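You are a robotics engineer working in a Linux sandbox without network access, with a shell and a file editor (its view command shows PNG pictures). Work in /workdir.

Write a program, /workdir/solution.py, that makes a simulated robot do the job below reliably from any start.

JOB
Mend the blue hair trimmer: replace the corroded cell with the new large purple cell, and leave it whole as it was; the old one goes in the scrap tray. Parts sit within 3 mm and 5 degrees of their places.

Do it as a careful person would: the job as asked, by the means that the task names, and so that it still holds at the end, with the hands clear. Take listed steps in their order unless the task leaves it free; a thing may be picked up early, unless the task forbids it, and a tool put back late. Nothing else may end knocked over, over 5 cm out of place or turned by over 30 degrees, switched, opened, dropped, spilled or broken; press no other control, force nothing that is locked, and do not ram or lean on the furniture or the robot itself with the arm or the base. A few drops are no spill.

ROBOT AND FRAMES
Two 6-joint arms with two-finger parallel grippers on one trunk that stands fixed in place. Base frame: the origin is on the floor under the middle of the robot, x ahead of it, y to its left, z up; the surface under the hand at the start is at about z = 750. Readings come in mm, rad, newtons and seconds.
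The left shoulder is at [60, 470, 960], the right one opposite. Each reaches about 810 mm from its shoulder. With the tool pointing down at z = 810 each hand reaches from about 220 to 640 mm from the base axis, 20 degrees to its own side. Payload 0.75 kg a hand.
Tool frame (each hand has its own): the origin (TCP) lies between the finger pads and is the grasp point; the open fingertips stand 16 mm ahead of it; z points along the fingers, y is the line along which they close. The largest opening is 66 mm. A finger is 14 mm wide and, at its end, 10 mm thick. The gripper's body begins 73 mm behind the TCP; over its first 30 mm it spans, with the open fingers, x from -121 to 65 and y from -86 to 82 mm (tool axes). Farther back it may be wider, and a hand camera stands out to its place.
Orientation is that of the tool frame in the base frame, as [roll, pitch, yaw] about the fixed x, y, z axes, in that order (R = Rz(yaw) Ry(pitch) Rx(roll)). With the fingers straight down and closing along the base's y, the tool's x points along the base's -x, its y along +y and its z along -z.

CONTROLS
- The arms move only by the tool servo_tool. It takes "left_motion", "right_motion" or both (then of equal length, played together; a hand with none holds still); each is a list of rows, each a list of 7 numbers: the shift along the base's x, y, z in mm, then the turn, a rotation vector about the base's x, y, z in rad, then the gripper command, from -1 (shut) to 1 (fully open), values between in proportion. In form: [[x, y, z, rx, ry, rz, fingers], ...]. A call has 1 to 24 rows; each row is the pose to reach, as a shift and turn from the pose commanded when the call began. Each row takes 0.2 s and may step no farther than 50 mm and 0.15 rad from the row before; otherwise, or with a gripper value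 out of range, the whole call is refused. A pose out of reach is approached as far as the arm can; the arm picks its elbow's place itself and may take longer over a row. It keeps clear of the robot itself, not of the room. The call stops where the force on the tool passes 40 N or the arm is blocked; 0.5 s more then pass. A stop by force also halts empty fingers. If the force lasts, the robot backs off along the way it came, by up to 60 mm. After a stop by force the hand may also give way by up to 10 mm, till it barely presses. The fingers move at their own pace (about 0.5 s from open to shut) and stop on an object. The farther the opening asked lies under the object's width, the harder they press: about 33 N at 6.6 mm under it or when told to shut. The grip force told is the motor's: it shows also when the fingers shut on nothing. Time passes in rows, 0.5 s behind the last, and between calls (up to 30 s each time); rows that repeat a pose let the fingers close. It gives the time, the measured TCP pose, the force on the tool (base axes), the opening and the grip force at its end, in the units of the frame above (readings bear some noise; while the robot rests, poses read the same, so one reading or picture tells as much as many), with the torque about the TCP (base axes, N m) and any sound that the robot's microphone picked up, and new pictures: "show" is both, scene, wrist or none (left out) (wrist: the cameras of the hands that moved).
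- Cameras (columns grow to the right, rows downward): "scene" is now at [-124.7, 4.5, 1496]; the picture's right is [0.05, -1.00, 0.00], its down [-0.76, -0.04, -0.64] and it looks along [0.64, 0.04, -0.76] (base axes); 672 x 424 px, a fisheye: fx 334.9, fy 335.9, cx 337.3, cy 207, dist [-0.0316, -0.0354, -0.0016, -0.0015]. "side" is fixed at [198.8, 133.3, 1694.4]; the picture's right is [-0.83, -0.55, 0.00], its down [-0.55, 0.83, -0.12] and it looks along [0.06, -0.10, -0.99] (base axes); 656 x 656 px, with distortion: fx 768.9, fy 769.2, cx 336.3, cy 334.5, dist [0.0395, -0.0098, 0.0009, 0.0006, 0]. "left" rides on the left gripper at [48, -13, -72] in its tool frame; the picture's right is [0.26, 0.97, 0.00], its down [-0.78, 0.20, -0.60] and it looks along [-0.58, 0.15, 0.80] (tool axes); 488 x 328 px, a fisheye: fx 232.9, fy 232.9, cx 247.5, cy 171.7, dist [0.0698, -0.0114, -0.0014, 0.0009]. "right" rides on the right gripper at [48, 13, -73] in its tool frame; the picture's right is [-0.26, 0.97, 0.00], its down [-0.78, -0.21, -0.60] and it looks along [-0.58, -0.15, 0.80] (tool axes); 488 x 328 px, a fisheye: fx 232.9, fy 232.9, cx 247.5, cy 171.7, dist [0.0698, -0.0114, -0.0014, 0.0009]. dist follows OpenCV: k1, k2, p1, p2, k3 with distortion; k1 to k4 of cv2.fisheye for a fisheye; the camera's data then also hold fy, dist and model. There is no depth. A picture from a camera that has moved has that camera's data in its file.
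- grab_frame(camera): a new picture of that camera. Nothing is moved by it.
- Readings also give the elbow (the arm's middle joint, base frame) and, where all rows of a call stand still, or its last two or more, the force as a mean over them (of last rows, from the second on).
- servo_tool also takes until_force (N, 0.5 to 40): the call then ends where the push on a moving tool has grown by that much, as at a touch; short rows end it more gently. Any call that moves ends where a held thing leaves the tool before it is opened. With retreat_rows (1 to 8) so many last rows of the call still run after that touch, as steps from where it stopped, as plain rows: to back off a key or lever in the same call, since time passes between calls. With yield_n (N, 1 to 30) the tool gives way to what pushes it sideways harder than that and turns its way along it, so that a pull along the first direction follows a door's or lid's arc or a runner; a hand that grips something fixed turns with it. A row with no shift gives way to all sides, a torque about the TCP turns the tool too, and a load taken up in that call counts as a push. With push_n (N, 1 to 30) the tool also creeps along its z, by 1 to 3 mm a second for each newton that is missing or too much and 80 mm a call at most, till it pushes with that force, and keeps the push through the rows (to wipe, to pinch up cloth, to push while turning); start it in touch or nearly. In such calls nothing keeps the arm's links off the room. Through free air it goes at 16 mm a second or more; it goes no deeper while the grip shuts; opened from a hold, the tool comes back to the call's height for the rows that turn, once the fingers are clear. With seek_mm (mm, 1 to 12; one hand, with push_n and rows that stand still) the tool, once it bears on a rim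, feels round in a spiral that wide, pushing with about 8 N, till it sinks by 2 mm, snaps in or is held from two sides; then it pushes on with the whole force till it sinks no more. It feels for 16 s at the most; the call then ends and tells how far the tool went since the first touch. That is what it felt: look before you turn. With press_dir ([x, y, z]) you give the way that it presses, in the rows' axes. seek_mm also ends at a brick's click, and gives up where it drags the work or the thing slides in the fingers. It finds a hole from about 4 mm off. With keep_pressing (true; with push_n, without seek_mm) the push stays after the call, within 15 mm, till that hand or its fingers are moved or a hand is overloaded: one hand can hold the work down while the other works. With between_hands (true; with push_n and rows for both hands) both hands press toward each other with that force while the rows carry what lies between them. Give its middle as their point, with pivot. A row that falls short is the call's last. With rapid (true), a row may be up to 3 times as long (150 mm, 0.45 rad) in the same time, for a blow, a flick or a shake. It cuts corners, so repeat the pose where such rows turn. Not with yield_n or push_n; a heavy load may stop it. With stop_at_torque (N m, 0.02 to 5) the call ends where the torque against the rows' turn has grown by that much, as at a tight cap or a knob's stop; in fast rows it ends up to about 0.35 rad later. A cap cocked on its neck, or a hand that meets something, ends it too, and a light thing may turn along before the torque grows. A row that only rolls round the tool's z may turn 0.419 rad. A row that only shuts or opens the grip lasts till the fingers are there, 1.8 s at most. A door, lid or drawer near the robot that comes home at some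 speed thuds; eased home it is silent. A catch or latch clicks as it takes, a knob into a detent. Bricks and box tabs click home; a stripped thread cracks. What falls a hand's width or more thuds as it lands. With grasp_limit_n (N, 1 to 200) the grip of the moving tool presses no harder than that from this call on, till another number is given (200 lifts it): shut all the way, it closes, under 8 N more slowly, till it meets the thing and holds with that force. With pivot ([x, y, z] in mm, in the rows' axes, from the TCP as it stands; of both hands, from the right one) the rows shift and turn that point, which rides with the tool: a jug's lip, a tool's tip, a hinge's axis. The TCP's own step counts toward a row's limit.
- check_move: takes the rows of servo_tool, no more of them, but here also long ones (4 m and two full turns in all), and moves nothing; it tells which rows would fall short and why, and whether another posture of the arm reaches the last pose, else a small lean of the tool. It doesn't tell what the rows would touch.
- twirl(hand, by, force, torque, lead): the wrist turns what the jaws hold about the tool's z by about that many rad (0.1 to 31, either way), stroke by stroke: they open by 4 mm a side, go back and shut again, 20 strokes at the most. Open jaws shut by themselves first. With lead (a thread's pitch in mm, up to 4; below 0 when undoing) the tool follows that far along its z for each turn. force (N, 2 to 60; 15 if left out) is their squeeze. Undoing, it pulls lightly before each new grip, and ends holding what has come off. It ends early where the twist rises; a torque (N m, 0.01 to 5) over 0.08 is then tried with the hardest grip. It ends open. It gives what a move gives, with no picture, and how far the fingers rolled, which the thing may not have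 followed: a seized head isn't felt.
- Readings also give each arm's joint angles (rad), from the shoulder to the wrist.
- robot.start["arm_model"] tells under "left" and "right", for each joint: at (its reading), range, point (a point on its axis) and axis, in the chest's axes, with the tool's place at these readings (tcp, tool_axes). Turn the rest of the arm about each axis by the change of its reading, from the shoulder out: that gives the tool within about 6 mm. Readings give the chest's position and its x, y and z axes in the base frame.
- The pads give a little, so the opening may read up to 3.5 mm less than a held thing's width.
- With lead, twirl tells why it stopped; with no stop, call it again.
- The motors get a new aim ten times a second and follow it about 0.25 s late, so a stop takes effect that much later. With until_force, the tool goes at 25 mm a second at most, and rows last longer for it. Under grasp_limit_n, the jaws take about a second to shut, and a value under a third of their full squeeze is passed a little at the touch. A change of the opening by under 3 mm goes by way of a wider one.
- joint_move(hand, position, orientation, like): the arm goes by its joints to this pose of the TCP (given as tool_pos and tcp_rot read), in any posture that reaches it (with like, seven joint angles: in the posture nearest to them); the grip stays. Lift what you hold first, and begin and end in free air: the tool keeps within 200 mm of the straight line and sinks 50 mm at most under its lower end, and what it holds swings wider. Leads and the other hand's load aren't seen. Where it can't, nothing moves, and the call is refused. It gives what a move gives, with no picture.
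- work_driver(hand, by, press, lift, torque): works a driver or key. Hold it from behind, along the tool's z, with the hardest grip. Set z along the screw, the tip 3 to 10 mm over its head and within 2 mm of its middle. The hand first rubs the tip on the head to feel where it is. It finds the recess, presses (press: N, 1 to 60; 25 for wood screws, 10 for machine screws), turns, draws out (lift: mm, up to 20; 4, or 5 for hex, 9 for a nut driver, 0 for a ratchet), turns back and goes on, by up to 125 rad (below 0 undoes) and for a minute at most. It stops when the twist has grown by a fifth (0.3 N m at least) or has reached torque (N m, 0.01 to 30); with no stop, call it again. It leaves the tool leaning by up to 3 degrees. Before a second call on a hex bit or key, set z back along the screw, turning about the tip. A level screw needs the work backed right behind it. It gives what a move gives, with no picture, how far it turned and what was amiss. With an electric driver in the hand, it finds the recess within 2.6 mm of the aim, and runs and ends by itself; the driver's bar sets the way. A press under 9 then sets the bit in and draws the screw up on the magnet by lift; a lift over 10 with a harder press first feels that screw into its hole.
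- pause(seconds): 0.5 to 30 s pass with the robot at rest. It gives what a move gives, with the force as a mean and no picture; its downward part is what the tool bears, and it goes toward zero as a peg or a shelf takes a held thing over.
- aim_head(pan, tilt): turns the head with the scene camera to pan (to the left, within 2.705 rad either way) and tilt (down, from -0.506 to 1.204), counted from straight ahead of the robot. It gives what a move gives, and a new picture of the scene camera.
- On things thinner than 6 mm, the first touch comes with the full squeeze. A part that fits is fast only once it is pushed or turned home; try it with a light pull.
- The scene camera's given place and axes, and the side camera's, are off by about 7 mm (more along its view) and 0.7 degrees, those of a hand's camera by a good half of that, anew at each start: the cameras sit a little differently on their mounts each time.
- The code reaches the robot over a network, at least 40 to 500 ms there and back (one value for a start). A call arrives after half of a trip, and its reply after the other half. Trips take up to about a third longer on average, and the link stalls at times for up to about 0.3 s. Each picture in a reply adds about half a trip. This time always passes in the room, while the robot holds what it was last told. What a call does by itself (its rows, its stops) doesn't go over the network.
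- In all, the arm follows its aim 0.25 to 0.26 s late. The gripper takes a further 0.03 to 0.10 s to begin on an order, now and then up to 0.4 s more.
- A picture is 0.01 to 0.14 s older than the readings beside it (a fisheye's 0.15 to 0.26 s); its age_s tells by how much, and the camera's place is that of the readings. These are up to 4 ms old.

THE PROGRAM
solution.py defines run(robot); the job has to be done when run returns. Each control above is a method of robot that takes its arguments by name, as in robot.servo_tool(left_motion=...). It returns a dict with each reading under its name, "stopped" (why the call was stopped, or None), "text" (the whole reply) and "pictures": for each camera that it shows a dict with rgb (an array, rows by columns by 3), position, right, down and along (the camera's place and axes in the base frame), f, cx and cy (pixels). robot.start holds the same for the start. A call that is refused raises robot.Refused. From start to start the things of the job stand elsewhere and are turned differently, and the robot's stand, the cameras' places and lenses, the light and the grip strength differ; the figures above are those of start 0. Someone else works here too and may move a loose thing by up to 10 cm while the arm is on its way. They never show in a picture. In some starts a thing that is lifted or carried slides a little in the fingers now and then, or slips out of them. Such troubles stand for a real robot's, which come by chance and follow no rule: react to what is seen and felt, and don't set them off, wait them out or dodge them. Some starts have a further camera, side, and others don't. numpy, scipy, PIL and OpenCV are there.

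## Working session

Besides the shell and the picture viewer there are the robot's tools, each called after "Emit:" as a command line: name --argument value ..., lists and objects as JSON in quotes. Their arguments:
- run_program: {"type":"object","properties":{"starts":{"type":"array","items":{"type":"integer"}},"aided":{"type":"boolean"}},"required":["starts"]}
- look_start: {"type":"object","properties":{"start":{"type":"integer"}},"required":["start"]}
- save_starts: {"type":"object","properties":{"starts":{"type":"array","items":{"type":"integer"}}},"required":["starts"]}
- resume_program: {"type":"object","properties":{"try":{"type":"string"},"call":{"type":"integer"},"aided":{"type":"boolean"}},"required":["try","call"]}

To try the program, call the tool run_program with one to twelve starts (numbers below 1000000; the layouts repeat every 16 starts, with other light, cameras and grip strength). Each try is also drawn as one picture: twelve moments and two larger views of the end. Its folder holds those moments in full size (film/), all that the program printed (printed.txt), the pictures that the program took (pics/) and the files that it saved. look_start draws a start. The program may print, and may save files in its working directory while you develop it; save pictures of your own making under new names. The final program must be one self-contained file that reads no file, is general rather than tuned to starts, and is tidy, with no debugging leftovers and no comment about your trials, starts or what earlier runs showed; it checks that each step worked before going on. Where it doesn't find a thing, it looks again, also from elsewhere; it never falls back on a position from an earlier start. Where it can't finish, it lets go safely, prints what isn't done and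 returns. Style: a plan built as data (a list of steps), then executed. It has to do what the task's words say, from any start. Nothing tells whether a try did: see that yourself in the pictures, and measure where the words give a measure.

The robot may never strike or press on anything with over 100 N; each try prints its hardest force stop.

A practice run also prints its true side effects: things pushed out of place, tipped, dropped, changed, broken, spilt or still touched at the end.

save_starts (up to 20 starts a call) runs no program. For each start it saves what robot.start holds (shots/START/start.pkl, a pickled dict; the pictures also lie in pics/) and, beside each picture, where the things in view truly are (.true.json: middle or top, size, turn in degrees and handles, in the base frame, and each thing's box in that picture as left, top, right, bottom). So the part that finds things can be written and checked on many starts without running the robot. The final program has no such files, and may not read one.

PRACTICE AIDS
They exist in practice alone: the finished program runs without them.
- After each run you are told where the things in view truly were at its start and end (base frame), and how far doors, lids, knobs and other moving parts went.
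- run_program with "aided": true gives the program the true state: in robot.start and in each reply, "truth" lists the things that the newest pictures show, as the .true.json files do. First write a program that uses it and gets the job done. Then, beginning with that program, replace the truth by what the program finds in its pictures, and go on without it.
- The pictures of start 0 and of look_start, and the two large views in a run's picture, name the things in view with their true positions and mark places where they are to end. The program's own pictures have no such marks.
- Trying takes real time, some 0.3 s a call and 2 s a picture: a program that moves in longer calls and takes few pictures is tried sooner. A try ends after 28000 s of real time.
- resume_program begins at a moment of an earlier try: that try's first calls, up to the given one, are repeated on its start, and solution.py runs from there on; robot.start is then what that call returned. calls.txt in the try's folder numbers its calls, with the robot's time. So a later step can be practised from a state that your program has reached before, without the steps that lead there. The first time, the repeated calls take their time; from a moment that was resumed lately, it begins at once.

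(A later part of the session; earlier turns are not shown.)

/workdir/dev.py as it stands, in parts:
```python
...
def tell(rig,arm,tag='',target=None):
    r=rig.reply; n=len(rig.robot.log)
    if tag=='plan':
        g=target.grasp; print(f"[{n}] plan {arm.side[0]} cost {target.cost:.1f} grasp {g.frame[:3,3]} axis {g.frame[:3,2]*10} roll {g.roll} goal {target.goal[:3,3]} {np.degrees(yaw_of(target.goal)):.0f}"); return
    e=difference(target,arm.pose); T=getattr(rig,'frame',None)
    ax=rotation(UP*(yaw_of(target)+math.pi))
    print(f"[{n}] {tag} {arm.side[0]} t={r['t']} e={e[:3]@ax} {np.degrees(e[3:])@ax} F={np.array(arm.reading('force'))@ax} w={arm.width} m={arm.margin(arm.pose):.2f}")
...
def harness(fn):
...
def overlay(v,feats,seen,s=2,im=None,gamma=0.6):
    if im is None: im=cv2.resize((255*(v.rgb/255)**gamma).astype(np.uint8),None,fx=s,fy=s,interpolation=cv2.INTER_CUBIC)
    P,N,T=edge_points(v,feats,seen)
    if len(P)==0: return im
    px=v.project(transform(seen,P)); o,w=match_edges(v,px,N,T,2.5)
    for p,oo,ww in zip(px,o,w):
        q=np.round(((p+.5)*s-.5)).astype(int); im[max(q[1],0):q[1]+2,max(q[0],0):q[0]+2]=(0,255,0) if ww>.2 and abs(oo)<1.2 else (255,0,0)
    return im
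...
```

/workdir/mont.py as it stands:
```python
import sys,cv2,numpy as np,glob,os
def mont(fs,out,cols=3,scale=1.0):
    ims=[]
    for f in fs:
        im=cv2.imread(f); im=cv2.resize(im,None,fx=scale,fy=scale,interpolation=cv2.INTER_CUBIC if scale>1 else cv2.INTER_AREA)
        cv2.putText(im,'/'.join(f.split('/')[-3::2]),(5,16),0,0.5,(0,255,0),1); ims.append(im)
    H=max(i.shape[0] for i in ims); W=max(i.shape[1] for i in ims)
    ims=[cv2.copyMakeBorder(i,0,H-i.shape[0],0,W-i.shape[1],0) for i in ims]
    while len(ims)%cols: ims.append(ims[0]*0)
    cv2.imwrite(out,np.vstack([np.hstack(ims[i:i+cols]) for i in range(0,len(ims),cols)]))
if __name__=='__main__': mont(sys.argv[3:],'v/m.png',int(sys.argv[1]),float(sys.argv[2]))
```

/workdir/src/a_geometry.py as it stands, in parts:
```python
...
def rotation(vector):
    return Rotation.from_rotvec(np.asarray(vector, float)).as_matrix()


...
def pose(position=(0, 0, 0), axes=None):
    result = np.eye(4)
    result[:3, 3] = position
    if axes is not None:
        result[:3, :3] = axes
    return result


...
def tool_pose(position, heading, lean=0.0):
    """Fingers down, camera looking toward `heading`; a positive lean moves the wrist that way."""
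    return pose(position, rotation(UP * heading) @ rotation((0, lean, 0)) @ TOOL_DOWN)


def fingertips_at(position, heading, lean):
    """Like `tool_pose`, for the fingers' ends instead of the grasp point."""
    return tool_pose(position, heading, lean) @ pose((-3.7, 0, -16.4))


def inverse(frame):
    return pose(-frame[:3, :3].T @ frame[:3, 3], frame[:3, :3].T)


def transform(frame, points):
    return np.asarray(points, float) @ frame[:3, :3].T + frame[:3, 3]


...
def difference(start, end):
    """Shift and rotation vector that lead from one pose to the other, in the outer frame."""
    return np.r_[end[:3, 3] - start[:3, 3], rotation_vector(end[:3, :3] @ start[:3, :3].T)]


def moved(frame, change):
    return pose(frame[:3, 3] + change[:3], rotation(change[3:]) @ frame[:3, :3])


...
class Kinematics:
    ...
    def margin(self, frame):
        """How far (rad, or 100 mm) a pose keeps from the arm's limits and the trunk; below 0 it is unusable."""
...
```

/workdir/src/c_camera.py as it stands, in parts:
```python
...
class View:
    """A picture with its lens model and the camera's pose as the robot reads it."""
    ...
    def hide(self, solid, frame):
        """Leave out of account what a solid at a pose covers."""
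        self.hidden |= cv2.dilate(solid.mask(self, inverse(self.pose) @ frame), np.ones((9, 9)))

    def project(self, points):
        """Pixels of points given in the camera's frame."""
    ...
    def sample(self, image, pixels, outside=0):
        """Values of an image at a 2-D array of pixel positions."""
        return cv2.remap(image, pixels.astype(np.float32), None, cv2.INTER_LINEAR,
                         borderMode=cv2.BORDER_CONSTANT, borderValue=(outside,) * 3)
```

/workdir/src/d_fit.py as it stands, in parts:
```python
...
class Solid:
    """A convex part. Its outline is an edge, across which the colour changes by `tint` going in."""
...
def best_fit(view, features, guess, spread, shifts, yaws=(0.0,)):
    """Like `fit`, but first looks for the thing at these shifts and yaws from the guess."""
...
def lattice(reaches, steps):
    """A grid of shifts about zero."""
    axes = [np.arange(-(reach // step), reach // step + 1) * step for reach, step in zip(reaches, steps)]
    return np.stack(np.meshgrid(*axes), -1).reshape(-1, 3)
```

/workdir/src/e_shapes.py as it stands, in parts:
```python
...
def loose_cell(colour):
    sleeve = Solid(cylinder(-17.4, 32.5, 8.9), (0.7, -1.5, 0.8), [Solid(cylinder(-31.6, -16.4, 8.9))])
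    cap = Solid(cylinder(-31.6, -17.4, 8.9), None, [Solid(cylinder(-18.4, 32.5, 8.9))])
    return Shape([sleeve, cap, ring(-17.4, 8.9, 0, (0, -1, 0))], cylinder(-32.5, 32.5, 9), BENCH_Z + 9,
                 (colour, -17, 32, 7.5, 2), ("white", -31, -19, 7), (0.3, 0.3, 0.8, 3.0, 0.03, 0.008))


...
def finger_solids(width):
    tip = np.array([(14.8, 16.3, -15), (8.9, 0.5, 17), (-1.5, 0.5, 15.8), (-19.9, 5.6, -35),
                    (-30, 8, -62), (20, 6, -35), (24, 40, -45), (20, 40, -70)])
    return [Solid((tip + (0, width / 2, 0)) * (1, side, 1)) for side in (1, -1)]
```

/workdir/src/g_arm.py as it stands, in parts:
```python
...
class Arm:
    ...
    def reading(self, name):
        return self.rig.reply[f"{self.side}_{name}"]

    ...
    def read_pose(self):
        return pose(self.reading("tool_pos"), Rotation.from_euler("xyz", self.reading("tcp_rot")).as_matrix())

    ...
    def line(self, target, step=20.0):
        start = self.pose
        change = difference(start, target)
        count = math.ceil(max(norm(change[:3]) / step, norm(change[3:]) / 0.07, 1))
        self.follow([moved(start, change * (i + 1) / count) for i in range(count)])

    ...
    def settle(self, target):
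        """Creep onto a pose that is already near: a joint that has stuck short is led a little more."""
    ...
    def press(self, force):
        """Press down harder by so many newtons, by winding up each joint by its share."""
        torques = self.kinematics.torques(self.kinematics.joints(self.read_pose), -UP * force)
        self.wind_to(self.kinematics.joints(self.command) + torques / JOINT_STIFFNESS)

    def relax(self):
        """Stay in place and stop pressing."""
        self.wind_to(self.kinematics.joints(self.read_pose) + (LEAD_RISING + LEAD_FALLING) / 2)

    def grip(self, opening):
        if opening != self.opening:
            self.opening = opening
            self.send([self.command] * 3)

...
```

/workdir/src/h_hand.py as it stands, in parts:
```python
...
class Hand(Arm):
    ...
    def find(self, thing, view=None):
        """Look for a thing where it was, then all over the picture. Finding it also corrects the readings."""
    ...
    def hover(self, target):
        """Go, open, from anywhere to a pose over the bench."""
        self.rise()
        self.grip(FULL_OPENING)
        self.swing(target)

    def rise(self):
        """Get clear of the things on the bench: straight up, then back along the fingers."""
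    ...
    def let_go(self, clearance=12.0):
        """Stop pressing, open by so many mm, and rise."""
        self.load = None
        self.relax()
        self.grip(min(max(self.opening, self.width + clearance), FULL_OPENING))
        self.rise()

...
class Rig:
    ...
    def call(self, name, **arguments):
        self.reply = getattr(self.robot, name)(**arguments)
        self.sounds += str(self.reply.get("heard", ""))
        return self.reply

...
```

```bash
cd /workdir && cat > t30.py <<'EOF'
from dev import *
import dev
start,log=pickle.load(open('runs/027_start13/log.pkl','rb')); notes=pickle.load(open('runs/027_start13/notes.pkl','rb'))
N={n['n']:n for n in notes}
cell=loose_cell('purple')
ims=[]
for n in (149,168,170,175):
    r=log[n-1][2]; v=View(r['pictures']['left']); nt=N[n]
    v.pose=np.eye(4)
    for f in finger_solids(16.6): v.hide(f,inverse(nt['mount']))
    c=best_fit(v,cell.edges,N[149]['seen'],(10,2,6,0.001,.15,.03),lattice((14,2,8),(2,2,2)))
    im=overlay(v,cell.edges,c.seen)
    v.hide(Solid(cell.hull),c.seen)
    g=c.seen@inverse(CELL_SEAT)
    if n==149: g=g@pose((0,0,-24))
    best=None
    for dz in (0,-4,-8):
      for p in (-.1,0,.1):
        s=best_fit(v,EMPTY.edges,g@pose((0,0,dz),rotation((0,p,0))),(10,10,10,.1,.1,.1),lattice((8,8,6),(2,2,6)),np.radians([-3,0,3]))
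        if best is None or s.share>best.share: best=s
    s=best
    print(n,c.share,s.share,s.count,difference(np.eye(4),inverse(s.seen@CELL_SEAT)@c.seen)*[1,1,1,57.3,57.3,57.3], 'cell in tool',difference(np.eye(4),inverse(N[149]['seen'])@c.seen)*[1,1,1,57.3,57.3,57.3])
    im=overlay(v,EMPTY.edges,s.seen,im=im); cv2.imwrite(f'v/a{n}.jpg',im[...,::-1])
    print([ (t['name'],t.get('centre'),t.get('turn')) for t in r.get('truth',[]) if 'purple' in t['name'] or 'shell' in t['name']])
print([t for t in log[167][2]['truth'] if 'purple' in t['name'] or 'shell' in t['name']])
EOF
python t30.py; python mont.py 2 0.7 v/a149.jpg v/a168.jpg v/a170.jpg v/a175.jpg
```

```text
149 0.8055555555555556 0.7670454545454546 135 [-0.9 -1.9 18.4 -1.2  4.4 -0.8] cell in tool [-0.  -0.1  0.1 -0.   0.3  0.2]
[('large trimmer shell', [385.0, -22.0, 764.0], None), ('large purple cell', [386.0, -74.0, 782.0], None)]
168 0.7837837837837838 0.7937219730941704 177 [-0.6 -0.9  3.8  3.4  3.7 -0.4] cell in tool [ 0.   0.   1.  -0.  -0.3  0.5]
[('large trimmer shell', [356.0, -24.0, 775.0], None), ('large purple cell', [360.0, -76.0, 780.0], None)]
170 0.7777777777777778 0.7660550458715596 167 [-0.5 -0.8  4.   3.3  4.2 -0.8] cell in tool [-0.   0.1  1.2 -0.   0.1  0.2]
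[('large trimmer shell', [411.0, -18.0, 776.0], None), ('large purple cell', [415.0, -71.0, 781.0], None)]
175 0.7777777777777778 0.7946428571428571 178 [-0.3 -1.2  3.8  3.4  4.7 -0.3] cell in tool [ 0.  -0.2  1.2 -0.   0.2  0.7]
[('large trimmer shell', [485.0, 73.0, 793.0], None), ('large purple cell', [488.0, 21.0, 798.0], None)]
[{'name': 'large trimmer shell', 'centre': [356.0, -24.0, 775.0], 'size': [188.0, 46.0, 28.0], 'yaw': -86.0, 'tilt': 5, 'foot_top_z': [754.0, 796.0]}, {'name': 'large purple cell', 'centre': [360.0, -76.0, 780.0], 'size': [65.0, 18.0, 18.0], 'yaw': -86.0, 'tilt': 2, 'foot_top_z': [771.0, 790.0]}]
```

View /workdir/v/m.png

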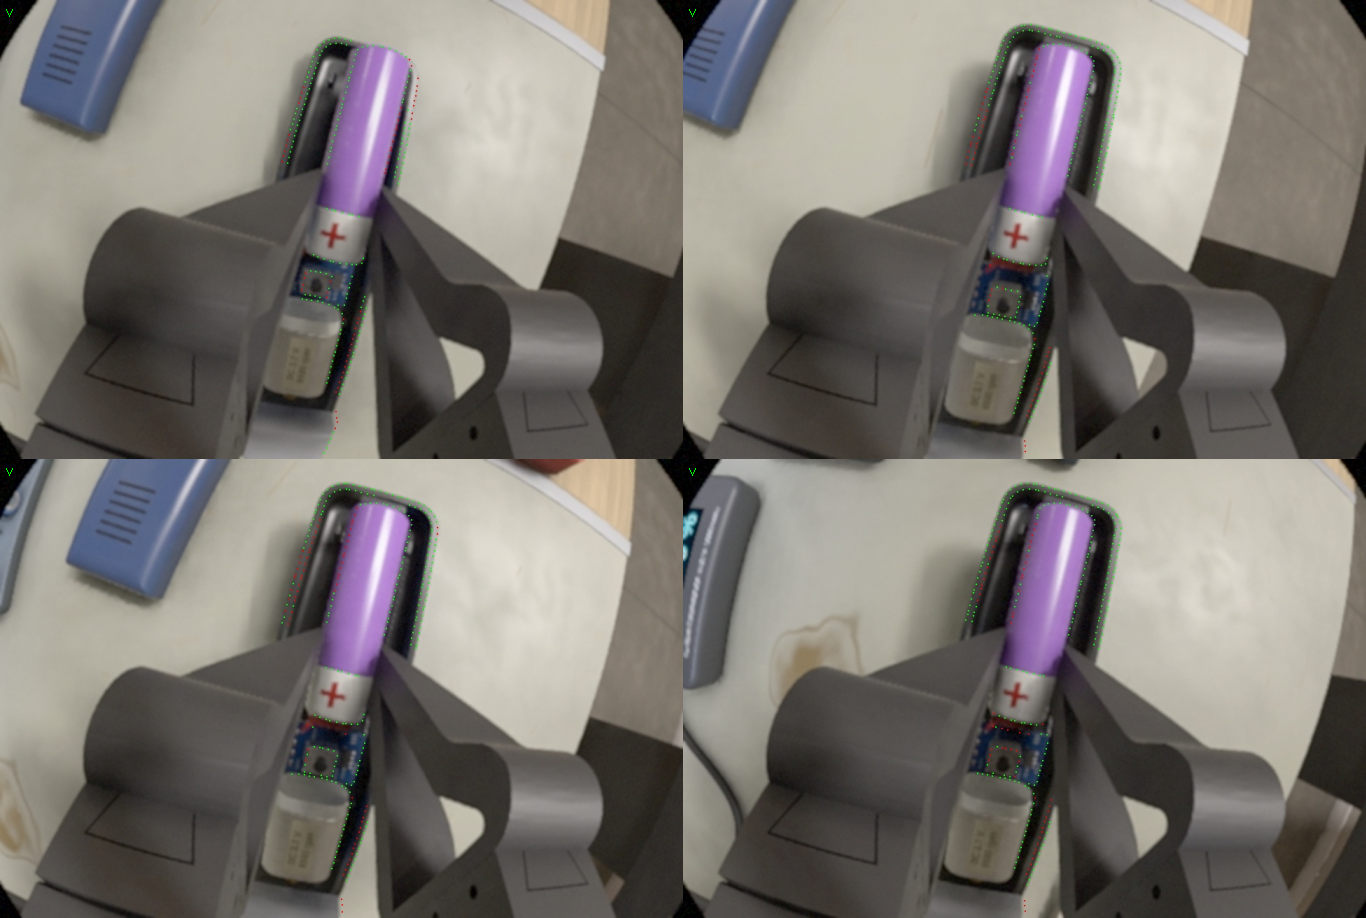

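```bash
cd /workdir && sed -n 160,168p runs/027_start13/calls.txt | cut -c1-200; cat > solution.py <<'EOF'
import sys; sys.path.insert(0,'/workdir')
import dev
from dev import *
def exp(px):
    job=pickle.load(open('/workdir/runs/027_start13/ck_fit_new_cell.pkl','rb')); job.rig.robot=px; job.rig.reply={**job.rig.reply,**px.start}
    job.trimmer.shape=EMPTY
    _,log=pickle.load(open('/workdir/runs/027_start13/log.pkl','rb'))
    h=job.left
    def tr(tag):
        r=px.grab_frame(camera='left')
        print('Done',tag,[(t['name'][6:12],t['centre'],t.get('tilt')) for t in r.get('truth',[]) if 'purple' in t['name'] or 'shell' in t['name']],h.reading('force'),h.width,h.read_pose[:3,3])
    def rel(dz,g,n=3):
        r=job.rig.call('servo_tool',left_motion=[[0,0,dz*(i+1)/n,0,0,0,2*g/66-1] for i in range(n)]+[[0,0,dz,0,0,0,2*g/66-1]]*2); print('Done heard',r.get('heard'))
    tr('pressed')
    rel(0,20); tr('opened, still pressing')
    rel(20,20); tr('up')
    rel(25,20); tr('up')
run=dev.harness(exp)
EOF
```

```text
160 288.9 s servo_tool
161 290.6 s servo_tool
162 292.2 s servo_tool
163 293.9 s servo_tool
164 295.5 s servo_tool
165 297.2 s servo_tool
166 299.1 s servo_tool
167 300.4 s servo_tool
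168 300.7 s grab_frame
```

Emit:
resume_program --try "027_start13" --call 164 --aided true

```text
start 13: the program ran to its end; ended at 299 s after 7 calls; force stops 0; side effects: tr body is still touched; picture: runs/028_start13/film.png
truly, at the start (base frame, mm): large trimmer shell middle [388.0, -22.0, 764.0], turned -84.0 degrees; large purple cell middle [314.0, -13.0, 759.0], turned -111.0 degrees; blue trimmer cover middle [390.0, -40.0, 769.0], turned -84.0 degrees; scrap tray top [380.0, -235.0, 754.0], turned -90.0 degrees; scrap tray middle [380.0, -235.0, 762.0], turned -90.0 degrees; new parts tray middle [375.0, 170.0, 756.0], turned -90.0 degrees; flux brush middle [568.0, -303.0, 754.0], turned -92.0 degrees; battery cell middle [605.0, -130.0, 759.0], turned -180.0 degrees; battery cell middle [605.0, -88.0, 759.0], turned -180.0 degrees; spare cell tray middle [605.0, -90.0, 754.0], turned 90.0 degrees; brass wool pot middle [634.0, -218.0, 766.0], turned 90.0 degrees; battery cell middle [605.0, -46.0, 759.0], turned -180.0 degrees; flux tin lid middle [634.0, -298.0, 768.0], turned 90.0 degrees; flux tin middle [634.0, -298.0, 761.0], turned 90.0 degrees; charger button middle [658.0, 70.0, 775.0], slid to -0.0 (shut 0.0, open 1.0); cell charger plug middle [625.0, 277.0, 806.0], turned 0.0 degrees
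truly, at the end (base frame, mm): large trimmer shell middle [375.0, 5.0, 764.0], turned -90.0 degrees; large trimmer motor middle [375.0, 37.0, 763.0], turned -90.0 degrees; switch board middle [375.0, 2.0, 764.0], turned -90.0 degrees; large purple cell middle [375.0, -47.0, 765.0], turned -90.0 degrees; blue trimmer cover middle [497.0, -134.0, 760.0], turned -97.0 degrees; corroded cell middle [387.0, -233.0, 763.0], turned 89.0 degrees; scrap tray top [380.0, -235.0, 754.0], turned -90.0 degrees; new parts tray middle [375.0, 170.0, 756.0], turned -90.0 degrees; scrap tray middle [380.0, -235.0, 762.0], turned -90.0 degrees; battery cell middle [605.0, -46.0, 759.0], turned -180.0 degrees; battery cell middle [605.0, -88.0, 759.0], turned -180.0 degrees; spare cell tray middle [605.0, -90.0, 754.0], turned 90.0 degrees; battery cell middle [605.0, -130.0, 759.0], turned -180.0 degrees; charger button middle [658.0, 70.0, 775.0], slid to -0.0 (shut 0.0, open 1.0); cell charger middle [670.0, 40.0, 768.0], turned -90.0 degrees; brass wool pot middle [634.0, -218.0, 766.0], turned 90.0 degrees
truly, parts that move: charger button slides from 0 (shut) to 1 (open) mm: -0 at the start, -0 to -0 on the way, -0 at the end; contact cleaner nozzle slides from 0 (shut) to 3 (open) mm: -0 at the start, -0 to -0 on the way, -0 at the end; cell charger spring contact slides from -1 (shut) to 2 (open) mm: -0.6 at the start, -0.6 to -0.6 on the way, -0.6 at the end
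Done pressed [('trimme', [384.0, -24.0, 764.0], 0), ('purple', [386.0, -76.0, 765.0], 5)] [3.1, -8.6, 31.6] 16.6 [389.8 -51.5 774.5]
Done heard None
Done opened, still pressing [('trimme', [383.0, -19.0, 764.0], 0), ('purple', [384.0, -72.0, 765.0], 5)] [3.6, -7.0, 30.3] 19.1 [387.8 -49.6 771.6]
Done heard None
Done up [('trimme', [380.0, -9.0, 764.0], 0), ('purple', [380.0, -62.0, 765.0], 5)] [4.3, -10.3, 20.6] 19.0 [383.8 -40.1 771.4]
Done heard None
Done up [('trimme', [375.0, 5.0, 764.0], 0), ('purple', [375.0, -47.0, 765.0], 5)] [2.9, -6.1, 8.2] 18.6 [378.9 -27.  771.9]
END calls 7 t 298.1 real 16 cpu 1
```

```bash
cd /workdir && cat >> dev.py <<'EOF'
def commands_at(path,n):
    start,log=pickle.load(open(f'/workdir/runs/{path}/log.pkl','rb'))
    P=lambda r,s: pose(r[s+'_tool_pos'],Rotation.from_euler('xyz',r[s+'_tcp_rot']).as_matrix())
    c={s:P(start,s) for s in ('left','right')}; op={}
    for name,k,r in log[:n]:
        for s in c:
            if name=='servo_tool' and s+'_motion' in k: c[s]=moved(c[s],np.array(k[s+'_motion'][-1][:6])); op[s]=(k[s+'_motion'][-1][6]+1)*33
            if name=='joint_move' and k['hand']==s: c[s]=pose(k['position'],Rotation.from_euler('xyz',k['orientation']).as_matrix())
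            if r.get('stopped'): c[s]=P(r,s)
    return c,op
def truth_line(px,tag,names=('purple','shell','cover')):
    r=px.grab_frame(camera='scene')
    print('Done',tag,[(t['name'][6:12],t['centre'],t.get('yaw'),t.get('tilt')) for t in r.get('truth',[]) if any(k in t['name'] for k in names) and 'centre' in t])
EOF
cat > solution.py <<'EOF'
import sys; sys.path.insert(0,'/workdir')
import dev
from dev import *
def exp(px):
    job=pickle.load(open('/workdir/runs/027_start13/ck_fit_new_cell.pkl','rb')); job.rig.robot=px; job.rig.reply={**job.rig.reply,**px.start}
    job.trimmer.shape=EMPTY
    c,op=commands_at('027_start13',164)
    h=job.left; h.command=c['left']; h.opening=op['left']; h.parked=False
    h.offset=np.array([.9,-1.8,-1.3]); h.turn=rotation(np.radians([1.6,.2,2.3]))
    def tr(tag):
        r=px.grab_frame(camera='left')
        print('Done',tag,[(t['name'][6:12],t['centre'],t.get('tilt')) for t in r.get('truth',[]) if 'purple' in t['name'] or 'shell' in t['name']],h.reading('force'),h.width,job.rig.sounds)
    job.rig.sounds=''
    h.let_go(3.5); tr('let go')
    job.trimmer.shape=LOADED; job.trimmer.put(job.trimmer.pose,8); h.find(job.trimmer)
    T=job.trimmer.pose
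    for hd,ln,p in ((-math.pi/2,0.7,(52,0,55)),(-math.pi*.75,0.5,(40,0,45))):
        t=T@tool_pose(p,hd,ln)
        if h.margin(t)>0: h.hover(t); h.find(job.trimmer)
    T=job.trimmer.pose
    h.hover(T@fingertips_at((35,0,55),math.pi,0.25)); h.find(job.trimmer); h.grip(0)
    T=job.trimmer.pose
    h.line(T@fingertips_at((35,0,34),math.pi,0.25)); h.settle(T@fingertips_at((35,0,32),math.pi,0.25))
    for z in (28,25,22): h.line(T@fingertips_at((35,0,z),math.pi,0.25)); job.rig.tell(h,'z',T@fingertips_at((35,0,22),math.pi,0.25))
    for f in range(5): h.press(4); tr(f)
    h.relax(); h.rise(); tr('end')
run=dev.harness(exp)
EOF
```

```text
(no output)
```

Emit:
resume_program --try "027_start13" --call 164 --aided true

```text
start 13: the program ran to its end; ended at 379 s after 42 calls; force stops 0; side effects: none; picture: runs/029_start13/film.png
truly, at the start (base frame, mm): large trimmer shell middle [388.0, -22.0, 764.0], turned -84.0 degrees; large purple cell middle [314.0, -13.0, 759.0], turned -111.0 degrees; blue trimmer cover middle [390.0, -40.0, 769.0], turned -84.0 degrees; scrap tray top [380.0, -235.0, 754.0], turned -90.0 degrees; scrap tray middle [380.0, -235.0, 762.0], turned -90.0 degrees; new parts tray middle [375.0, 170.0, 756.0], turned -90.0 degrees; flux brush middle [568.0, -303.0, 754.0], turned -92.0 degrees; battery cell middle [605.0, -130.0, 759.0], turned -180.0 degrees; battery cell middle [605.0, -88.0, 759.0], turned -180.0 degrees; spare cell tray middle [605.0, -90.0, 754.0], turned 90.0 degrees; brass wool pot middle [634.0, -218.0, 766.0], turned 90.0 degrees; battery cell middle [605.0, -46.0, 759.0], turned -180.0 degrees; flux tin lid middle [634.0, -298.0, 768.0], turned 90.0 degrees; flux tin middle [634.0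, -298.0, 761.0], turned 90.0 degrees; charger button middle [658.0, 70.0, 775.0], slid to -0.0 (shut 0.0, open 1.0); cell charger plug middle [625.0, 277.0, 806.0], turned 0.0 degrees
truly, at the end (base frame, mm): large trimmer shell middle [384.0, -19.0, 764.0], turned -89.0 degrees; large trimmer motor middle [383.0, 13.0, 763.0], turned -89.0 degrees; switch board middle [384.0, -22.0, 764.0], turned -89.0 degrees; large purple cell middle [385.0, -72.0, 764.0], turned -90.0 degrees; blue trimmer cover middle [497.0, -134.0, 760.0], turned -97.0 degrees; corroded cell middle [387.0, -233.0, 763.0], turned 89.0 degrees; scrap tray top [380.0, -235.0, 754.0], turned -90.0 degrees; scrap tray middle [380.0, -235.0, 762.0], turned -90.0 degrees; new parts tray middle [375.0, 170.0, 756.0], turned -90.0 degrees; battery cell middle [605.0, -46.0, 759.0], turned -180.0 degrees; battery cell middle [605.0, -88.0, 759.0], turned -180.0 degrees; spare cell tray middle [605.0, -90.0, 754.0], turned 90.0 degrees; battery cell middle [605.0, -130.0, 759.0], turned -180.0 degrees; charger button middle [658.0, 70.0, 775.0], slid to -0.0 (shut 0.0, open 1.0); cell charger middle [670.0, 40.0, 768.0], turned -90.0 degrees; brass wool pot middle [634.0, -218.0, 766.0], turned 90.0 degrees
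truly, parts that move: charger button slides from 0 (shut) to 1 (open) mm: -0 at the start, -0 to -0 on the way, -0 at the end; cell charger spring contact slides from -1 (shut) to 2 (open) mm: -0.6 at the start, -0.6 to -0.6 on the way, -0.6 at the end
Done let go [('trimme', [384.0, -21.0, 764.0], 0), ('purple', [385.0, -73.0, 765.0], 4)] [3.5, -5.7, -3.7] 20.7 
Done 0 [('trimme', [384.0, -20.0, 764.0], 0), ('purple', [386.0, -73.0, 763.0], 3)] [0.0, 1.2, 10.3] 0.0 snap
Done 1 [('trimme', [384.0, -20.0, 764.0], 0), ('purple', [386.0, -73.0, 763.0], 2)] [-1.0, -0.3, 15.7] 0.0 snap
Done 2 [('trimme', [384.0, -20.0, 764.0], 0), ('purple', [385.0, -73.0, 763.0], 3)] [0.8, -2.3, 18.2] 0.0 snap
Done 3 [('trimme', [384.0, -19.0, 764.0], 0), ('purple', [385.0, -72.0, 763.0], 3)] [1.0, -3.7, 24.3] 0.0 snap
Done 4 [('trimme', [384.0, -19.0, 764.0], 0), ('purple', [385.0, -71.0, 764.0], 3)] [-0.2, -3.6, 28.9] 0.0 snap
Done end [('trimme', [384.0, -19.0, 764.0], 0), ('purple', [385.0, -72.0, 764.0], 2)] [5.2, -6.5, -2.1] 0.0 snap
END calls 42 t 378.3 real 103 cpu 21
```

```bash
cd /workdir && cut -c1-200 runs/029_start13/out.txt; ls runs/029_start13/ov runs/029_start13/pics | tr '\n' ' '; python mont.py 2 0.7 runs/029_start13/ov/*.jpg
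cat > t31.py <<'EOF'
import pickle,glob
for f in sorted(glob.glob('runs/027_start*/log.pkl')):
    s,log=pickle.load(open(f,'rb')); print(f)
    for i,(n,k,r) in enumerate(log):
        T={t['name']:t for t in r.get('truth') or [] if 'centre' in t}
        c=T.get('large purple cell'); sh=T.get('large trimmer shell')
        if c and sh and abs(c['centre'][2]-763)<3 and abs(c['centre'][1]-sh['centre'][1])<60 and abs(c['centre'][0]-sh['centre'][0])<30: print('  ',i+1,c['centre'],c['yaw'],c.get('tilt'),c['foot_top_z'],sh['centre'],sh['yaw'],sh.get('tilt'))
EOF
python t31.py | head -60
```

```text
Done let go [('trimme', [384.0, -21.0, 764.0], 0), ('purple', [385.0, -73.0, 765.0], 4)] [3.5, -5.7, -3.7] 20.7 
[6] see l loaded 0.78/240 at [389.4 -21.1 750.1] -87.2 d=[-1.5  0.1  0.1] [ 1.7  0.7 -2.3] err=[ 0.9 -1.8 -1.3] [1.6 0.2 2.3]
[10] see l loaded 0.79/208 at [384.3 -16.6 746.9] -87.8 d=[-5.4 -4.4 -3.1] [-0.4  2.5 -0.9] err=[ 0.9 -1.9 -1.3] [1.3 0.3 2.5]
[13] see l loaded 0.78/307 at [392.  -23.5 753.4] -86.7 d=[1.8 2.9 3.4] [ 2.4 -1.3  0.3] err=[ 5.9 -4.9  4.1] [-1.  -0.1  3.3]
[19] see l loaded 0.88/368 at [388.2 -26.5 750.6] -87.4 d=[ 4.6 -1.   0.6] [ 1.7 -1.6 -0.4] err=[ 3.5 -3.9  0.1] [0.1 1.1 3.1]
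[26] z l t=360.9 e=[-0.7  1.1  3.6] [-0.2  0.2  0.1] F=[2.8 2.1 3. ] w=0.0 m=0.22
[27] z l t=362.1 e=[-0.6  1.   2.6] [-0.1  0.1  0. ] F=[5.7 4.2 2.3] w=0.0 m=0.22
[28] !! t=363.3 ['heard: snap']
[28] z l t=363.3 e=[-0.4  1.2  1.7] [0.  0.1 0. ] F=[6.1 3.9 3.5] w=0.0 m=0.22
Done 0 [('trimme', [384.0, -20.0, 764.0], 0), ('purple', [386.0, -73.0, 763.0], 3)] [0.0, 1.2, 10.3] 0.0 snap
Done 1 [('trimme', [384.0, -20.0, 764.0], 0), ('purple', [386.0, -73.0, 763.0], 2)] [-1.0, -0.3, 15.7] 0.0 snap
Done 2 [('trimme', [384.0, -20.0, 764.0], 0), ('purple', [385.0, -73.0, 763.0], 3)] [0.8, -2.3, 18.2] 0.0 snap
Done 3 [('trimme', [384.0, -19.0, 764.0], 0), ('purple', [385.0, -72.0, 763.0], 3)] [1.0, -3.7, 24.3] 0.0 snap
Done 4 [('trimme', [384.0, -19.0, 764.0], 0), ('purple', [385.0, -71.0, 764.0], 3)] [-0.2, -3.6, 28.9] 0.0 snap
Done end [('trimme', [384.0, -19.0, 764.0], 0), ('purple', [385.0, -72.0, 764.0], 2)] [5.2, -6.5, -2.1] 0.0 snap
END calls 42 t 378.3 real 103 cpu 21
runs/029_start13/ov: 006_loaded.jpg 010_loaded.jpg 013_loaded.jpg 019_loaded.jpg  runs/029_start13/pics: 203_left.json 203_left.png 204_left.json 204_left.png 209_left.json 209_left.png 213_left.json 213_left.png 220_left.json 220_left.png 232_left.json 232_left.png 234_left.json 234_left.png 236_left.json 236_left.png 238_left.json 238_left.png 240_left.json 240_left.png 244_left.json 244_left.png runs/027_start0/log.pkl
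   188 [428.0, -27.0, 765.0] -91.0 3 [754.0, 775.0] [429.0, 25.0, 764.0] -91.0 0
   189 [428.0, -27.0, 764.0] -91.0 3 [753.0, 774.0] [429.0, 25.0, 764.0] -91.0 0
   190 [428.0, -26.0, 763.0] -92.0 1 [754.0, 772.0] [428.0, 26.0, 764.0] -91.0 0
   191 [428.0, -26.0, 763.0] -92.0 1 [754.0, 772.0] [429.0, 27.0, 764.0] -91.0 0
   192 [428.0, -26.0, 763.0] -91.0 1 [754.0, 772.0] [429.0, 27.0, 764.0] -90.0 0
   193 [428.0, -26.0, 763.0] -92.0 1 [754.0, 772.0] [429.0, 27.0, 764.0] -91.0 0
   194 [428.0, -26.0, 763.0] -92.0 1 [754.0, 772.0] [429.0, 27.0, 764.0] -91.0 0
   195 [428.0, -26.0, 763.0] -92.0 1 [754.0, 772.0] [429.0, 27.0, 764.0] -91.0 0
   196 [428.0, -26.0, 763.0] -92.0 1 [754.0, 772.0] [429.0, 27.0, 764.0] -91.0 0
   197 [428.0, -26.0, 763.0] -92.0 1 [754.0, 772.0] [429.0, 27.0, 764.0] -91.0 0
   198 [428.0, -26.0, 763.0] -92.0 1 [754.0, 772.0] [429.0, 27.0, 764.0] -91.0 0
   199 [428.0, -26.0, 763.0] -92.0 1 [754.0, 772.0] [429.0, 27.0, 764.0] -91.0 0
   200 [428.0, -26.0, 763.0] -92.0 1 [754.0, 772.0] [429.0, 27.0, 764.0] -91.0 0
   201 [428.0, -26.0, 763.0] -92.0 1 [754.0, 772.0] [429.0, 27.0, 764.0] -91.0 0
   202 [428.0, -26.0, 763.0] -92.0 1 [754.0, 772.0] [429.0, 27.0, 764.0] -91.0 0
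   203 [428.0, -26.0, 763.0] -92.0 1 [754.0, 772.0] [429.0, 27.0, 764.0] -91.0 0
   204 [428.0, -26.0, 763.0] -92.0 1 [754.0, 772.0] [429.0, 27.0, 764.0] -91.0 0
   205 [428.0, -26.0, 763.0] -92.0 1 [754.0, 772.0] [429.0, 27.0, 764.0] -91.0 0
   206 [428.0, -26.0, 763.0] -92.0 1 [754.0, 772.0] [429.0, 27.0, 764.0] -91.0 0
   207 [428.0, -26.0, 763.0] -92.0 1 [754.0, 772.0] [429.0, 27.0, 764.0] -91.0 0
   208 [428.0, -26.0, 763.0] -92.0 1 [754.0, 772.0] [429.0, 27.0, 764.0] -91.0 0
   209 [428.0, -26.0, 763.0] -92.0 1 [754.0, 772.0] [429.0, 27.0, 764.0] -91.0 0
   210 [428.0, -26.0, 763.0] -92.0 1 [754.0, 772.0] [429.0, 27.0, 764.0] -91.0 0
   211 [428.0, -26.0, 763.0] -92.0 1 [754.0, 772.0] [429.0, 27.0, 764.0] -91.0 0
   212 [428.0, -26.0, 763.0] -92.0 1 [754.0, 772.0] [429.0, 27.0, 764.0] -91.0 0
   213 [428.0, -26.0, 763.0] -92.0 1 [754.0, 772.0] [429.0, 27.0, 764.0] -91.0 0
   214 [428.0, -26.0, 763.0] -92.0 1 [754.0, 772.0] [429.0, 27.0, 764.0] -91.0 0
   215 [428.0, -26.0, 763.0] -92.0 1 [754.0, 772.0] [429.0, 27.0, 764.0] -91.0 0
   216 [428.0, -26.0, 763.0] -92.0 1 [754.0, 772.0] [429.0, 27.0, 764.0] -91.0 0
   217 [428.0, -26.0, 763.0] -92.0 1 [754.0, 772.0] [429.0, 27.0, 764.0] -91.0 0
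   218 [428.0, -26.0, 763.0] -92.0 1 [754.0, 772.0] [429.0, 27.0, 764.0] -91.0 0
   219 [428.0, -26.0, 763.0] -92.0 1 [754.0, 772.0] [429.0, 27.0, 764.0] -91.0 0
   220 [428.0, -26.0, 763.0] -92.0 1 [754.0, 772.0] [429.0, 27.0, 764.0] -91.0 0
   221 [428.0, -26.0, 763.0] -92.0 1 [754.0, 772.0] [429.0, 27.0, 764.0] -91.0 0
   222 [428.0, -26.0, 763.0] -92.0 1 [754.0, 772.0] [429.0, 27.0, 764.0] -91.0 0
   223 [428.0, -24.0, 763.0] -92.0 1 [754.0, 772.0] [429.0, 29.0, 764.0] -91.0 0
   224 [428.0, -24.0, 763.0] -92.0 1 [754.0, 772.0] [429.0, 29.0, 764.0] -91.0 0
   225 [428.0, -23.0, 763.0] -92.0 2 [754.0, 772.0] [429.0, 30.0, 764.0] -91.0 1
   226 [428.0, -23.0, 763.0] -92.0 1 [754.0, 772.0] [429.0, 30.0, 764.0] -91.0 0
   227 [428.0, -22.0, 763.0] -92.0 2 [754.0, 772.0] [429.0, 30.0, 764.0] -91.0 1
   228 [428.0, -22.0, 763.0] -92.0 2 [754.0, 772.0] [429.0, 30.0, 764.0] -91.0 1
   229 [428.0, -22.0, 763.0] -92.0 2 [754.0, 772.0] [429.0, 30.0, 764.0] -91.0 1
   230 [428.0, -22.0, 763.0] -92.0 0 [754.0, 772.0] [429.0, 30.0, 764.0] -91.0 0
   231 [428.0, -22.0, 763.0] -92.0 0 [754.0, 772.0] [429.0, 30.0, 764.0] -91.0 0
   232 [428.0, -22.0, 763.0] -92.0 0 [754.0, 772.0] [429.0, 30.0, 764.0] -91.0 0
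   233 [428.0, -22.0, 763.0] -92.0 0 [754.0, 772.0] [429.0, 30.0, 764.0] -91.0 0
   234 [428.0, -22.0, 763.0] -92.0 0 [754.0, 772.0] [429.0, 30.0, 764.0] -91.0 0
   235 [428.0, -22.0, 763.0] -92.0 0 [754.0, 772.0] [429.0, 30.0, 764.0] -91.0 0
   236 [428.0, -22.0, 763.0] -92.0 0 [754.0, 772.0] [429.0, 30.0, 764.0] -91.0 0
   237 [428.0, -22.0, 763.0] -92.0 0 [754.0, 772.0] [429.0, 30.0, 764.0] -91.0 0
   238 [428.0, -22.0, 763.0] -92.0 0 [754.0, 772.0] [429.0, 30.0, 764.0] -91.0 0
   239 [428.0, -22.0, 763.0] -92.0 0 [754.0, 772.0] [429.0, 30.0, 764.0] -91.0 0
   240 [428.0, -22.0, 763.0] -92.0 0 [754.0, 772.0] [429.0, 30.0, 764.0] -91.0 0
   241 [428.0, -22.0, 763.0] -92.0 0 [754.0, 772.0] [429.0, 30.0, 764.0] -91.0 0
   242 [428.0, -22.0, 763.0] -92.0 0 [754.0, 772.0] [429.0, 30.0, 764.0] -91.0 0
   243 [428.0, -22.0, 763.0] -92.0 0 [754.0, 772.0] [429.0, 30.0, 764.0] -91.0 0
   244 [428.0, -22.0, 763.0] -92.0 0 [754.0, 772.0] [429.0, 30.0, 764.0] -91.0 0
   245 [428.0, -22.0, 763.0] -92.0 0 [754.0, 772.0] [429.0, 30.0, 764.0] -91.0 0
   246 [428.0, -22.0, 763.0] -92.0 0 [754.0, 772.0] [429.0, 30.0, 764.0] -91.0 0Traceback (most recent call last):
  File "/workdir/t31.py", line 7, in <module>
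    if c and sh and abs(c['centre'][2]-763)<3 and abs(c['centre'][1]-sh['centre'][1])<60 and abs(c['centre'][0]-sh['centre'][0])<30: print('  ',i+1,c['centre'],c['yaw'],c.get('tilt'),c['foot_top_z'],sh['centre'],sh['yaw'],sh.get('tilt'))
                                                                                                                                     ~~~~~^^^^^^^^^^^^^^^^^^^^^^^^^^^^^^^^^^^^^^^^^^^^^^^^^^^^^^^^^^^^^^^^^^^^^^^^^^^^^^^^^^^^^^^^^^^^^^^^^^^
BrokenPipeError: [Errno 32] Broken pipe
```

View /workdir/v/m.png

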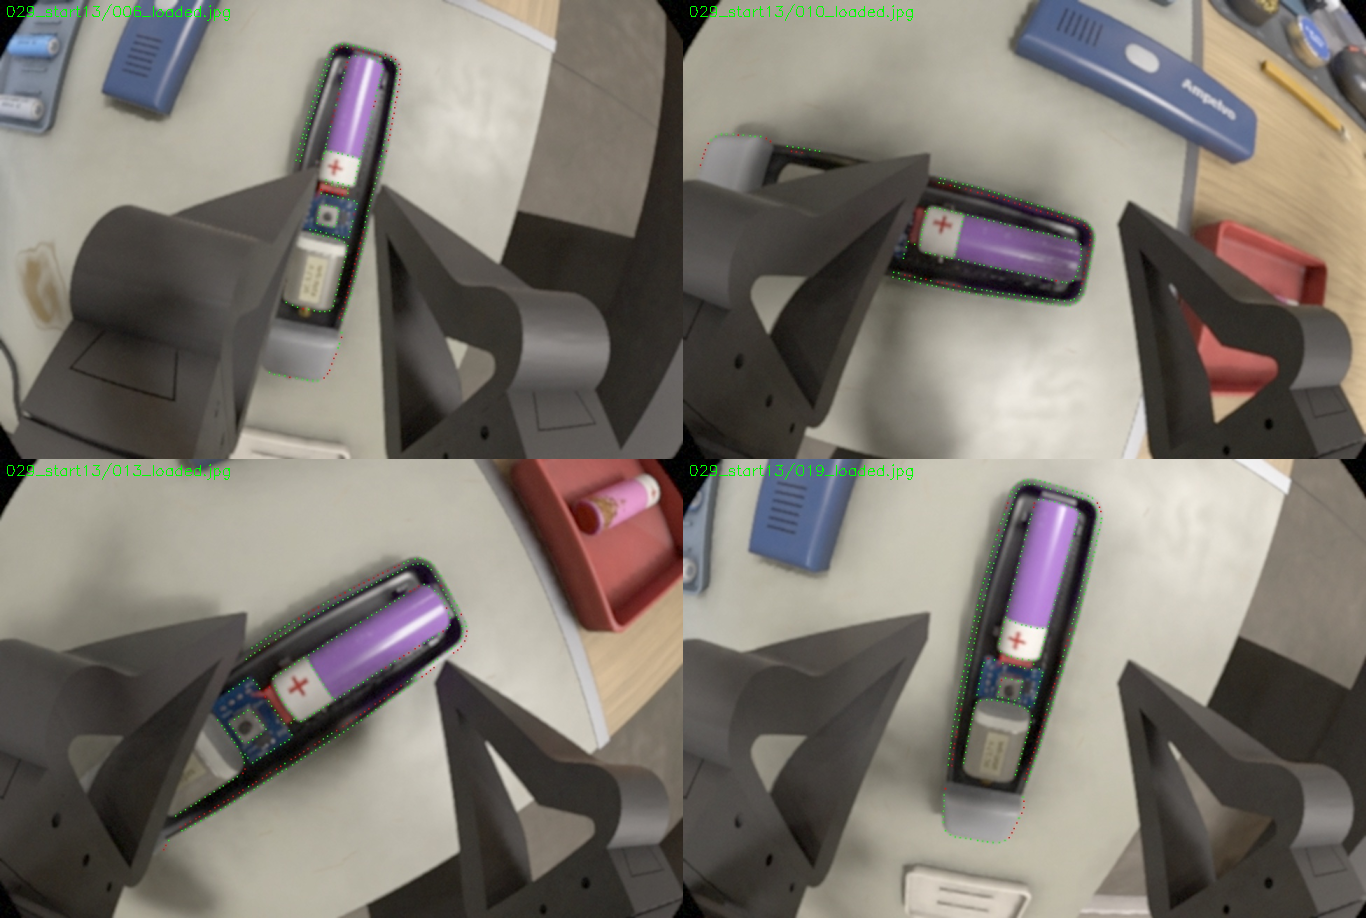

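```bash
cd /workdir && cat > t32.py <<'EOF'
from dev import *
import glob
for d in sorted(glob.glob('runs/027_start*')):
    start,log=pickle.load(open(d+'/log.pkl','rb')); notes=pickle.load(open(d+'/notes.pkl','rb'))
    out=[]
    for nt in notes:
        if nt['name'] in ('new','corroded'):
            v=View(log[nt['n']-1][2]['pictures'][nt['hand']])
            pts=np.array([(x,y,0) for x in np.linspace(-10,28,12) for y in (-4,0,4)])
            px=v.project(transform(nt['seen'],pts)); c=np.log(np.median(v.sample(v.rgb,px[None])[0],0)+8)
            out.append(f"{nt['name'][0]}:{c[0]-c[1]:.2f},{c[2]-c[1]:.2f},{c[2]-c[0]:+.2f}")
    print(d,' '.join(out))
    for i,(n,k,r) in enumerate(log):
        if r.get('stopped'): print('   ',i+1,r['stopped'],r['left_width'],r['right_width'],r.get('heard'))
EOF
python t32.py; grep -h -B3 "heard: pop" runs/027_start*/out.txt | grep -v "see \|gripped\|at grasp" | cut -c1-120; grep -h -A1 "heard: pop" runs/027_start*/out.txt | grep pull | cut -c1-120
```

```text
runs/027_start0 c:0.67,0.29,-0.38 c:0.64,0.24,-0.40 c:0.67,0.37,-0.30 n:0.48,0.67,+0.19 n:0.44,0.62,+0.18 n:0.48,0.67,+0.19 n:0.46,0.69,+0.23 n:0.50,0.71,+0.21
runs/027_start11 c:0.67,0.20,-0.47 c:0.68,0.28,-0.41 c:0.50,0.20,-0.31 n:0.51,0.70,+0.20 n:0.53,0.74,+0.21 n:0.53,0.74,+0.21 n:0.52,0.72,+0.21 n:0.52,0.65,+0.14
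runs/027_start13 c:0.72,0.30,-0.42 c:0.66,0.33,-0.33 c:0.70,0.37,-0.32 n:0.47,0.70,+0.22 n:0.48,0.70,+0.22 n:0.47,0.68,+0.21 n:0.46,0.67,+0.21 n:0.37,0.57,+0.20 n:0.44,0.67,+0.23 n:0.48,0.74,+0.26 n:0.51,0.77,+0.26 n:0.47,0.72,+0.25 n:0.49,0.72,+0.23
    53 stopped in row 5 (right hand): the held thing left the tool; the commanded pose is now the measured one 66.0 0.3 None
runs/027_start2 c:0.74,0.26,-0.48 c:0.65,0.29,-0.37 c:0.69,0.35,-0.35 n:0.58,0.67,+0.10 n:0.60,0.70,+0.10 n:0.56,0.65,+0.09 n:0.56,0.65,+0.09 n:0.56,0.68,+0.12
runs/027_start3 c:0.62,0.27,-0.35 c:0.50,0.21,-0.29 c:0.64,0.39,-0.25 n:0.49,0.71,+0.23 n:0.47,0.67,+0.20 n:0.42,0.59,+0.17 n:0.44,0.66,+0.22 n:0.47,0.71,+0.25
runs/027_start4 c:0.65,0.34,-0.31 c:0.61,0.31,-0.30 c:0.66,0.43,-0.23 n:0.49,0.75,+0.26 n:0.45,0.71,+0.26 n:0.46,0.75,+0.28 n:0.40,0.62,+0.22 n:0.51,0.76,+0.25
[68] !! t=111.2 ['heard: pop']
--
[123] pull 5 r t=218.7 e=[ 0.4 -0.7  0.1] [-0.3 -0.2 -0.2] F=[-3.8  0.6 -6.3] w=16.6 m=0.30
[124] pull 10 r t=220.1 e=[ 0.3 -2.   1.5] [-0.4 -0.3 -0.2] F=[-5.5  3.9 -7.8] w=16.6 m=0.31
[125] !! t=221.6 ['heard: pop']
--
[69] !! t=98.0 ['heard: pop']
--
[129] pull 5 r t=201.8 e=[ 0.1 -0.2  0.1] [-0.  -0.1 -0. ] F=[-9.4  2.1 -1.7] w=16.8 m=0.18
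[130] pull 10 r t=203.1 e=[ 0.8 -1.5  2.3] [ 0.  -0.  -0.2] F=[-11.7   1.4  -8.1] w=16.8 m=0.17
[131] !! t=204.4 ['heard: pop']
--
[39] pull 5 r t=69.8 e=[ 0.4 -0.4 -0.1] [-0.1  0.  -0. ] F=[-7.9  7.  -4.8] w=44.9 m=0.40
[40] !! t=71.2 ['heard: pop']
--
[96] pull 5 r t=182.1 e=[ 0.1 -0.3  1.5] [-0.2 -0.1  0.2] F=[-4.8  4.2 -7.7] w=16.6 m=0.45
[97] !! t=183.5 ['heard: pop']
--
[74] pull 5 r t=129.7 e=[ 0.1 -0.2  0. ] [-0.  -0.1 -0.1] F=[-5.2  2.5 -6.3] w=45.1 m=0.32
[75] pull 10 r t=131.1 e=[ 1.1 -1.2  0.8] [-0.3 -0.6 -0.1] F=[-6.3  3.5 -7.3] w=45.1 m=0.32
[76] pull 16 r t=132.5 e=[ 2.8 -3.3  1.5] [-0.8 -1.1  0.1] F=[ -5.9   2.8 -11. ] w=45.1 m=0.32
[77] !! t=134.7 ['heard: pop']
--
[132] pull 5 r t=231.1 e=[ 0.1 -0.6  1.2] [-0.2 -0.3  0.2] F=[-5.1  1.2 -1.5] w=16.5 m=0.40
[133] pull 10 r t=232.5 e=[ 0.1 -1.4  3.4] [-0.3 -0.4 -0. ] F=[-8.2  3.9 -6.9] w=16.5 m=0.40
[134] !! t=233.9 ['heard: pop']
--
[111] pull 5 r t=154.4 e=[-0.1 -0.5  0.2] [-0.1 -0.3 -0.2] F=[-4.9  5.8 -2.7] w=44.9 m=0.45
[112] !! t=155.6 ['heard: pop']
--
[166] pull 5 r t=244.7 e=[ 0.1 -1.4  1.8] [-0.2 -0.1  0.4] F=[-4.9  5.7 -7.7] w=16.7 m=0.52
[167] !! t=245.9 ['heard: pop']
--
[36] !! t=62.3 ['heard: pop']
--
[96] pull 5 r t=170.7 e=[ 0.3 -0.2  1.2] [-0.2 -0.3  0. ] F=[-7.7  0.2 -2.3] w=16.9 m=0.29
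[97] !! t=172.2 ['heard: pop']
[69] pull 5 r t=112.5 e=[ 0.5 -0.9  0.2] [-0.1 -0.4 -0.1] F=[-1.8  0.5 -6.6] w=45.1 m=0.22
[125] pull 16 r t=221.6 e=[ 2.2  1.3 12.9] [-0.3 -0.3 -0.2] F=[-2.8  2.  -2.3] w=16.6 m=0.32
[69] pull 5 r t=98.0 e=[ 0.4 -0.3  0.2] [0. 0. 0.] F=[-1.5  0.   0.2] w=44.6 m=0.18
[131] pull 16 r t=204.4 e=[ 0.4 -0.9 12.5] [ 0.1 -0.3  0.2] F=[-1.8  0.3 -2.4] w=16.8 m=0.17
[40] pull 10 r t=71.2 e=[ 0.6  1.7 10.7] [ 0.4  0.  -0.2] F=[-1.3  1.3 -1.4] w=44.9 m=0.42
[97] pull 10 r t=183.5 e=[ 0.6 -0.2 10. ] [ 0.1 -0.1 -0. ] F=[-4.8  4.7 -3.4] w=16.6 m=0.47
[77] pull 45.0 r t=134.7 e=[ 1.9  0.9 41.5] [-0.2 -0.4 -0.2] F=[-1.2  1.9 -1.9] w=45.1 m=0.39
[134] pull 16 r t=233.9 e=[ 1.4 -2.2 12.4] [-0.4 -0.3 -0. ] F=[-4.5  2.1 -4.3] w=16.5 m=0.42
[112] pull 10 r t=155.6 e=[ 0.2 -1.3  9.4] [-0.2 -0.2  0.2] F=[-1.2  3.5 -3.2] w=44.9 m=0.47
[167] pull 10 r t=245.9 e=[ 0.7  0.7 11.8] [ 0.4 -0.1  0.2] F=[-1.3  1.7 -3.5] w=16.7 m=0.54
[37] pull 5 r t=63.5 e=[1.2 0.3 2.7] [ 0.2 -0.2  0.3] F=[-3.6  1.1 -3.3] w=45.4 m=0.24
[97] pull 10 r t=172.2 e=[0.6 4.1 9.3] [ 0.   0.1 -0.3] F=[-7.3  1.9 -3.8] w=16.9 m=0.29
```

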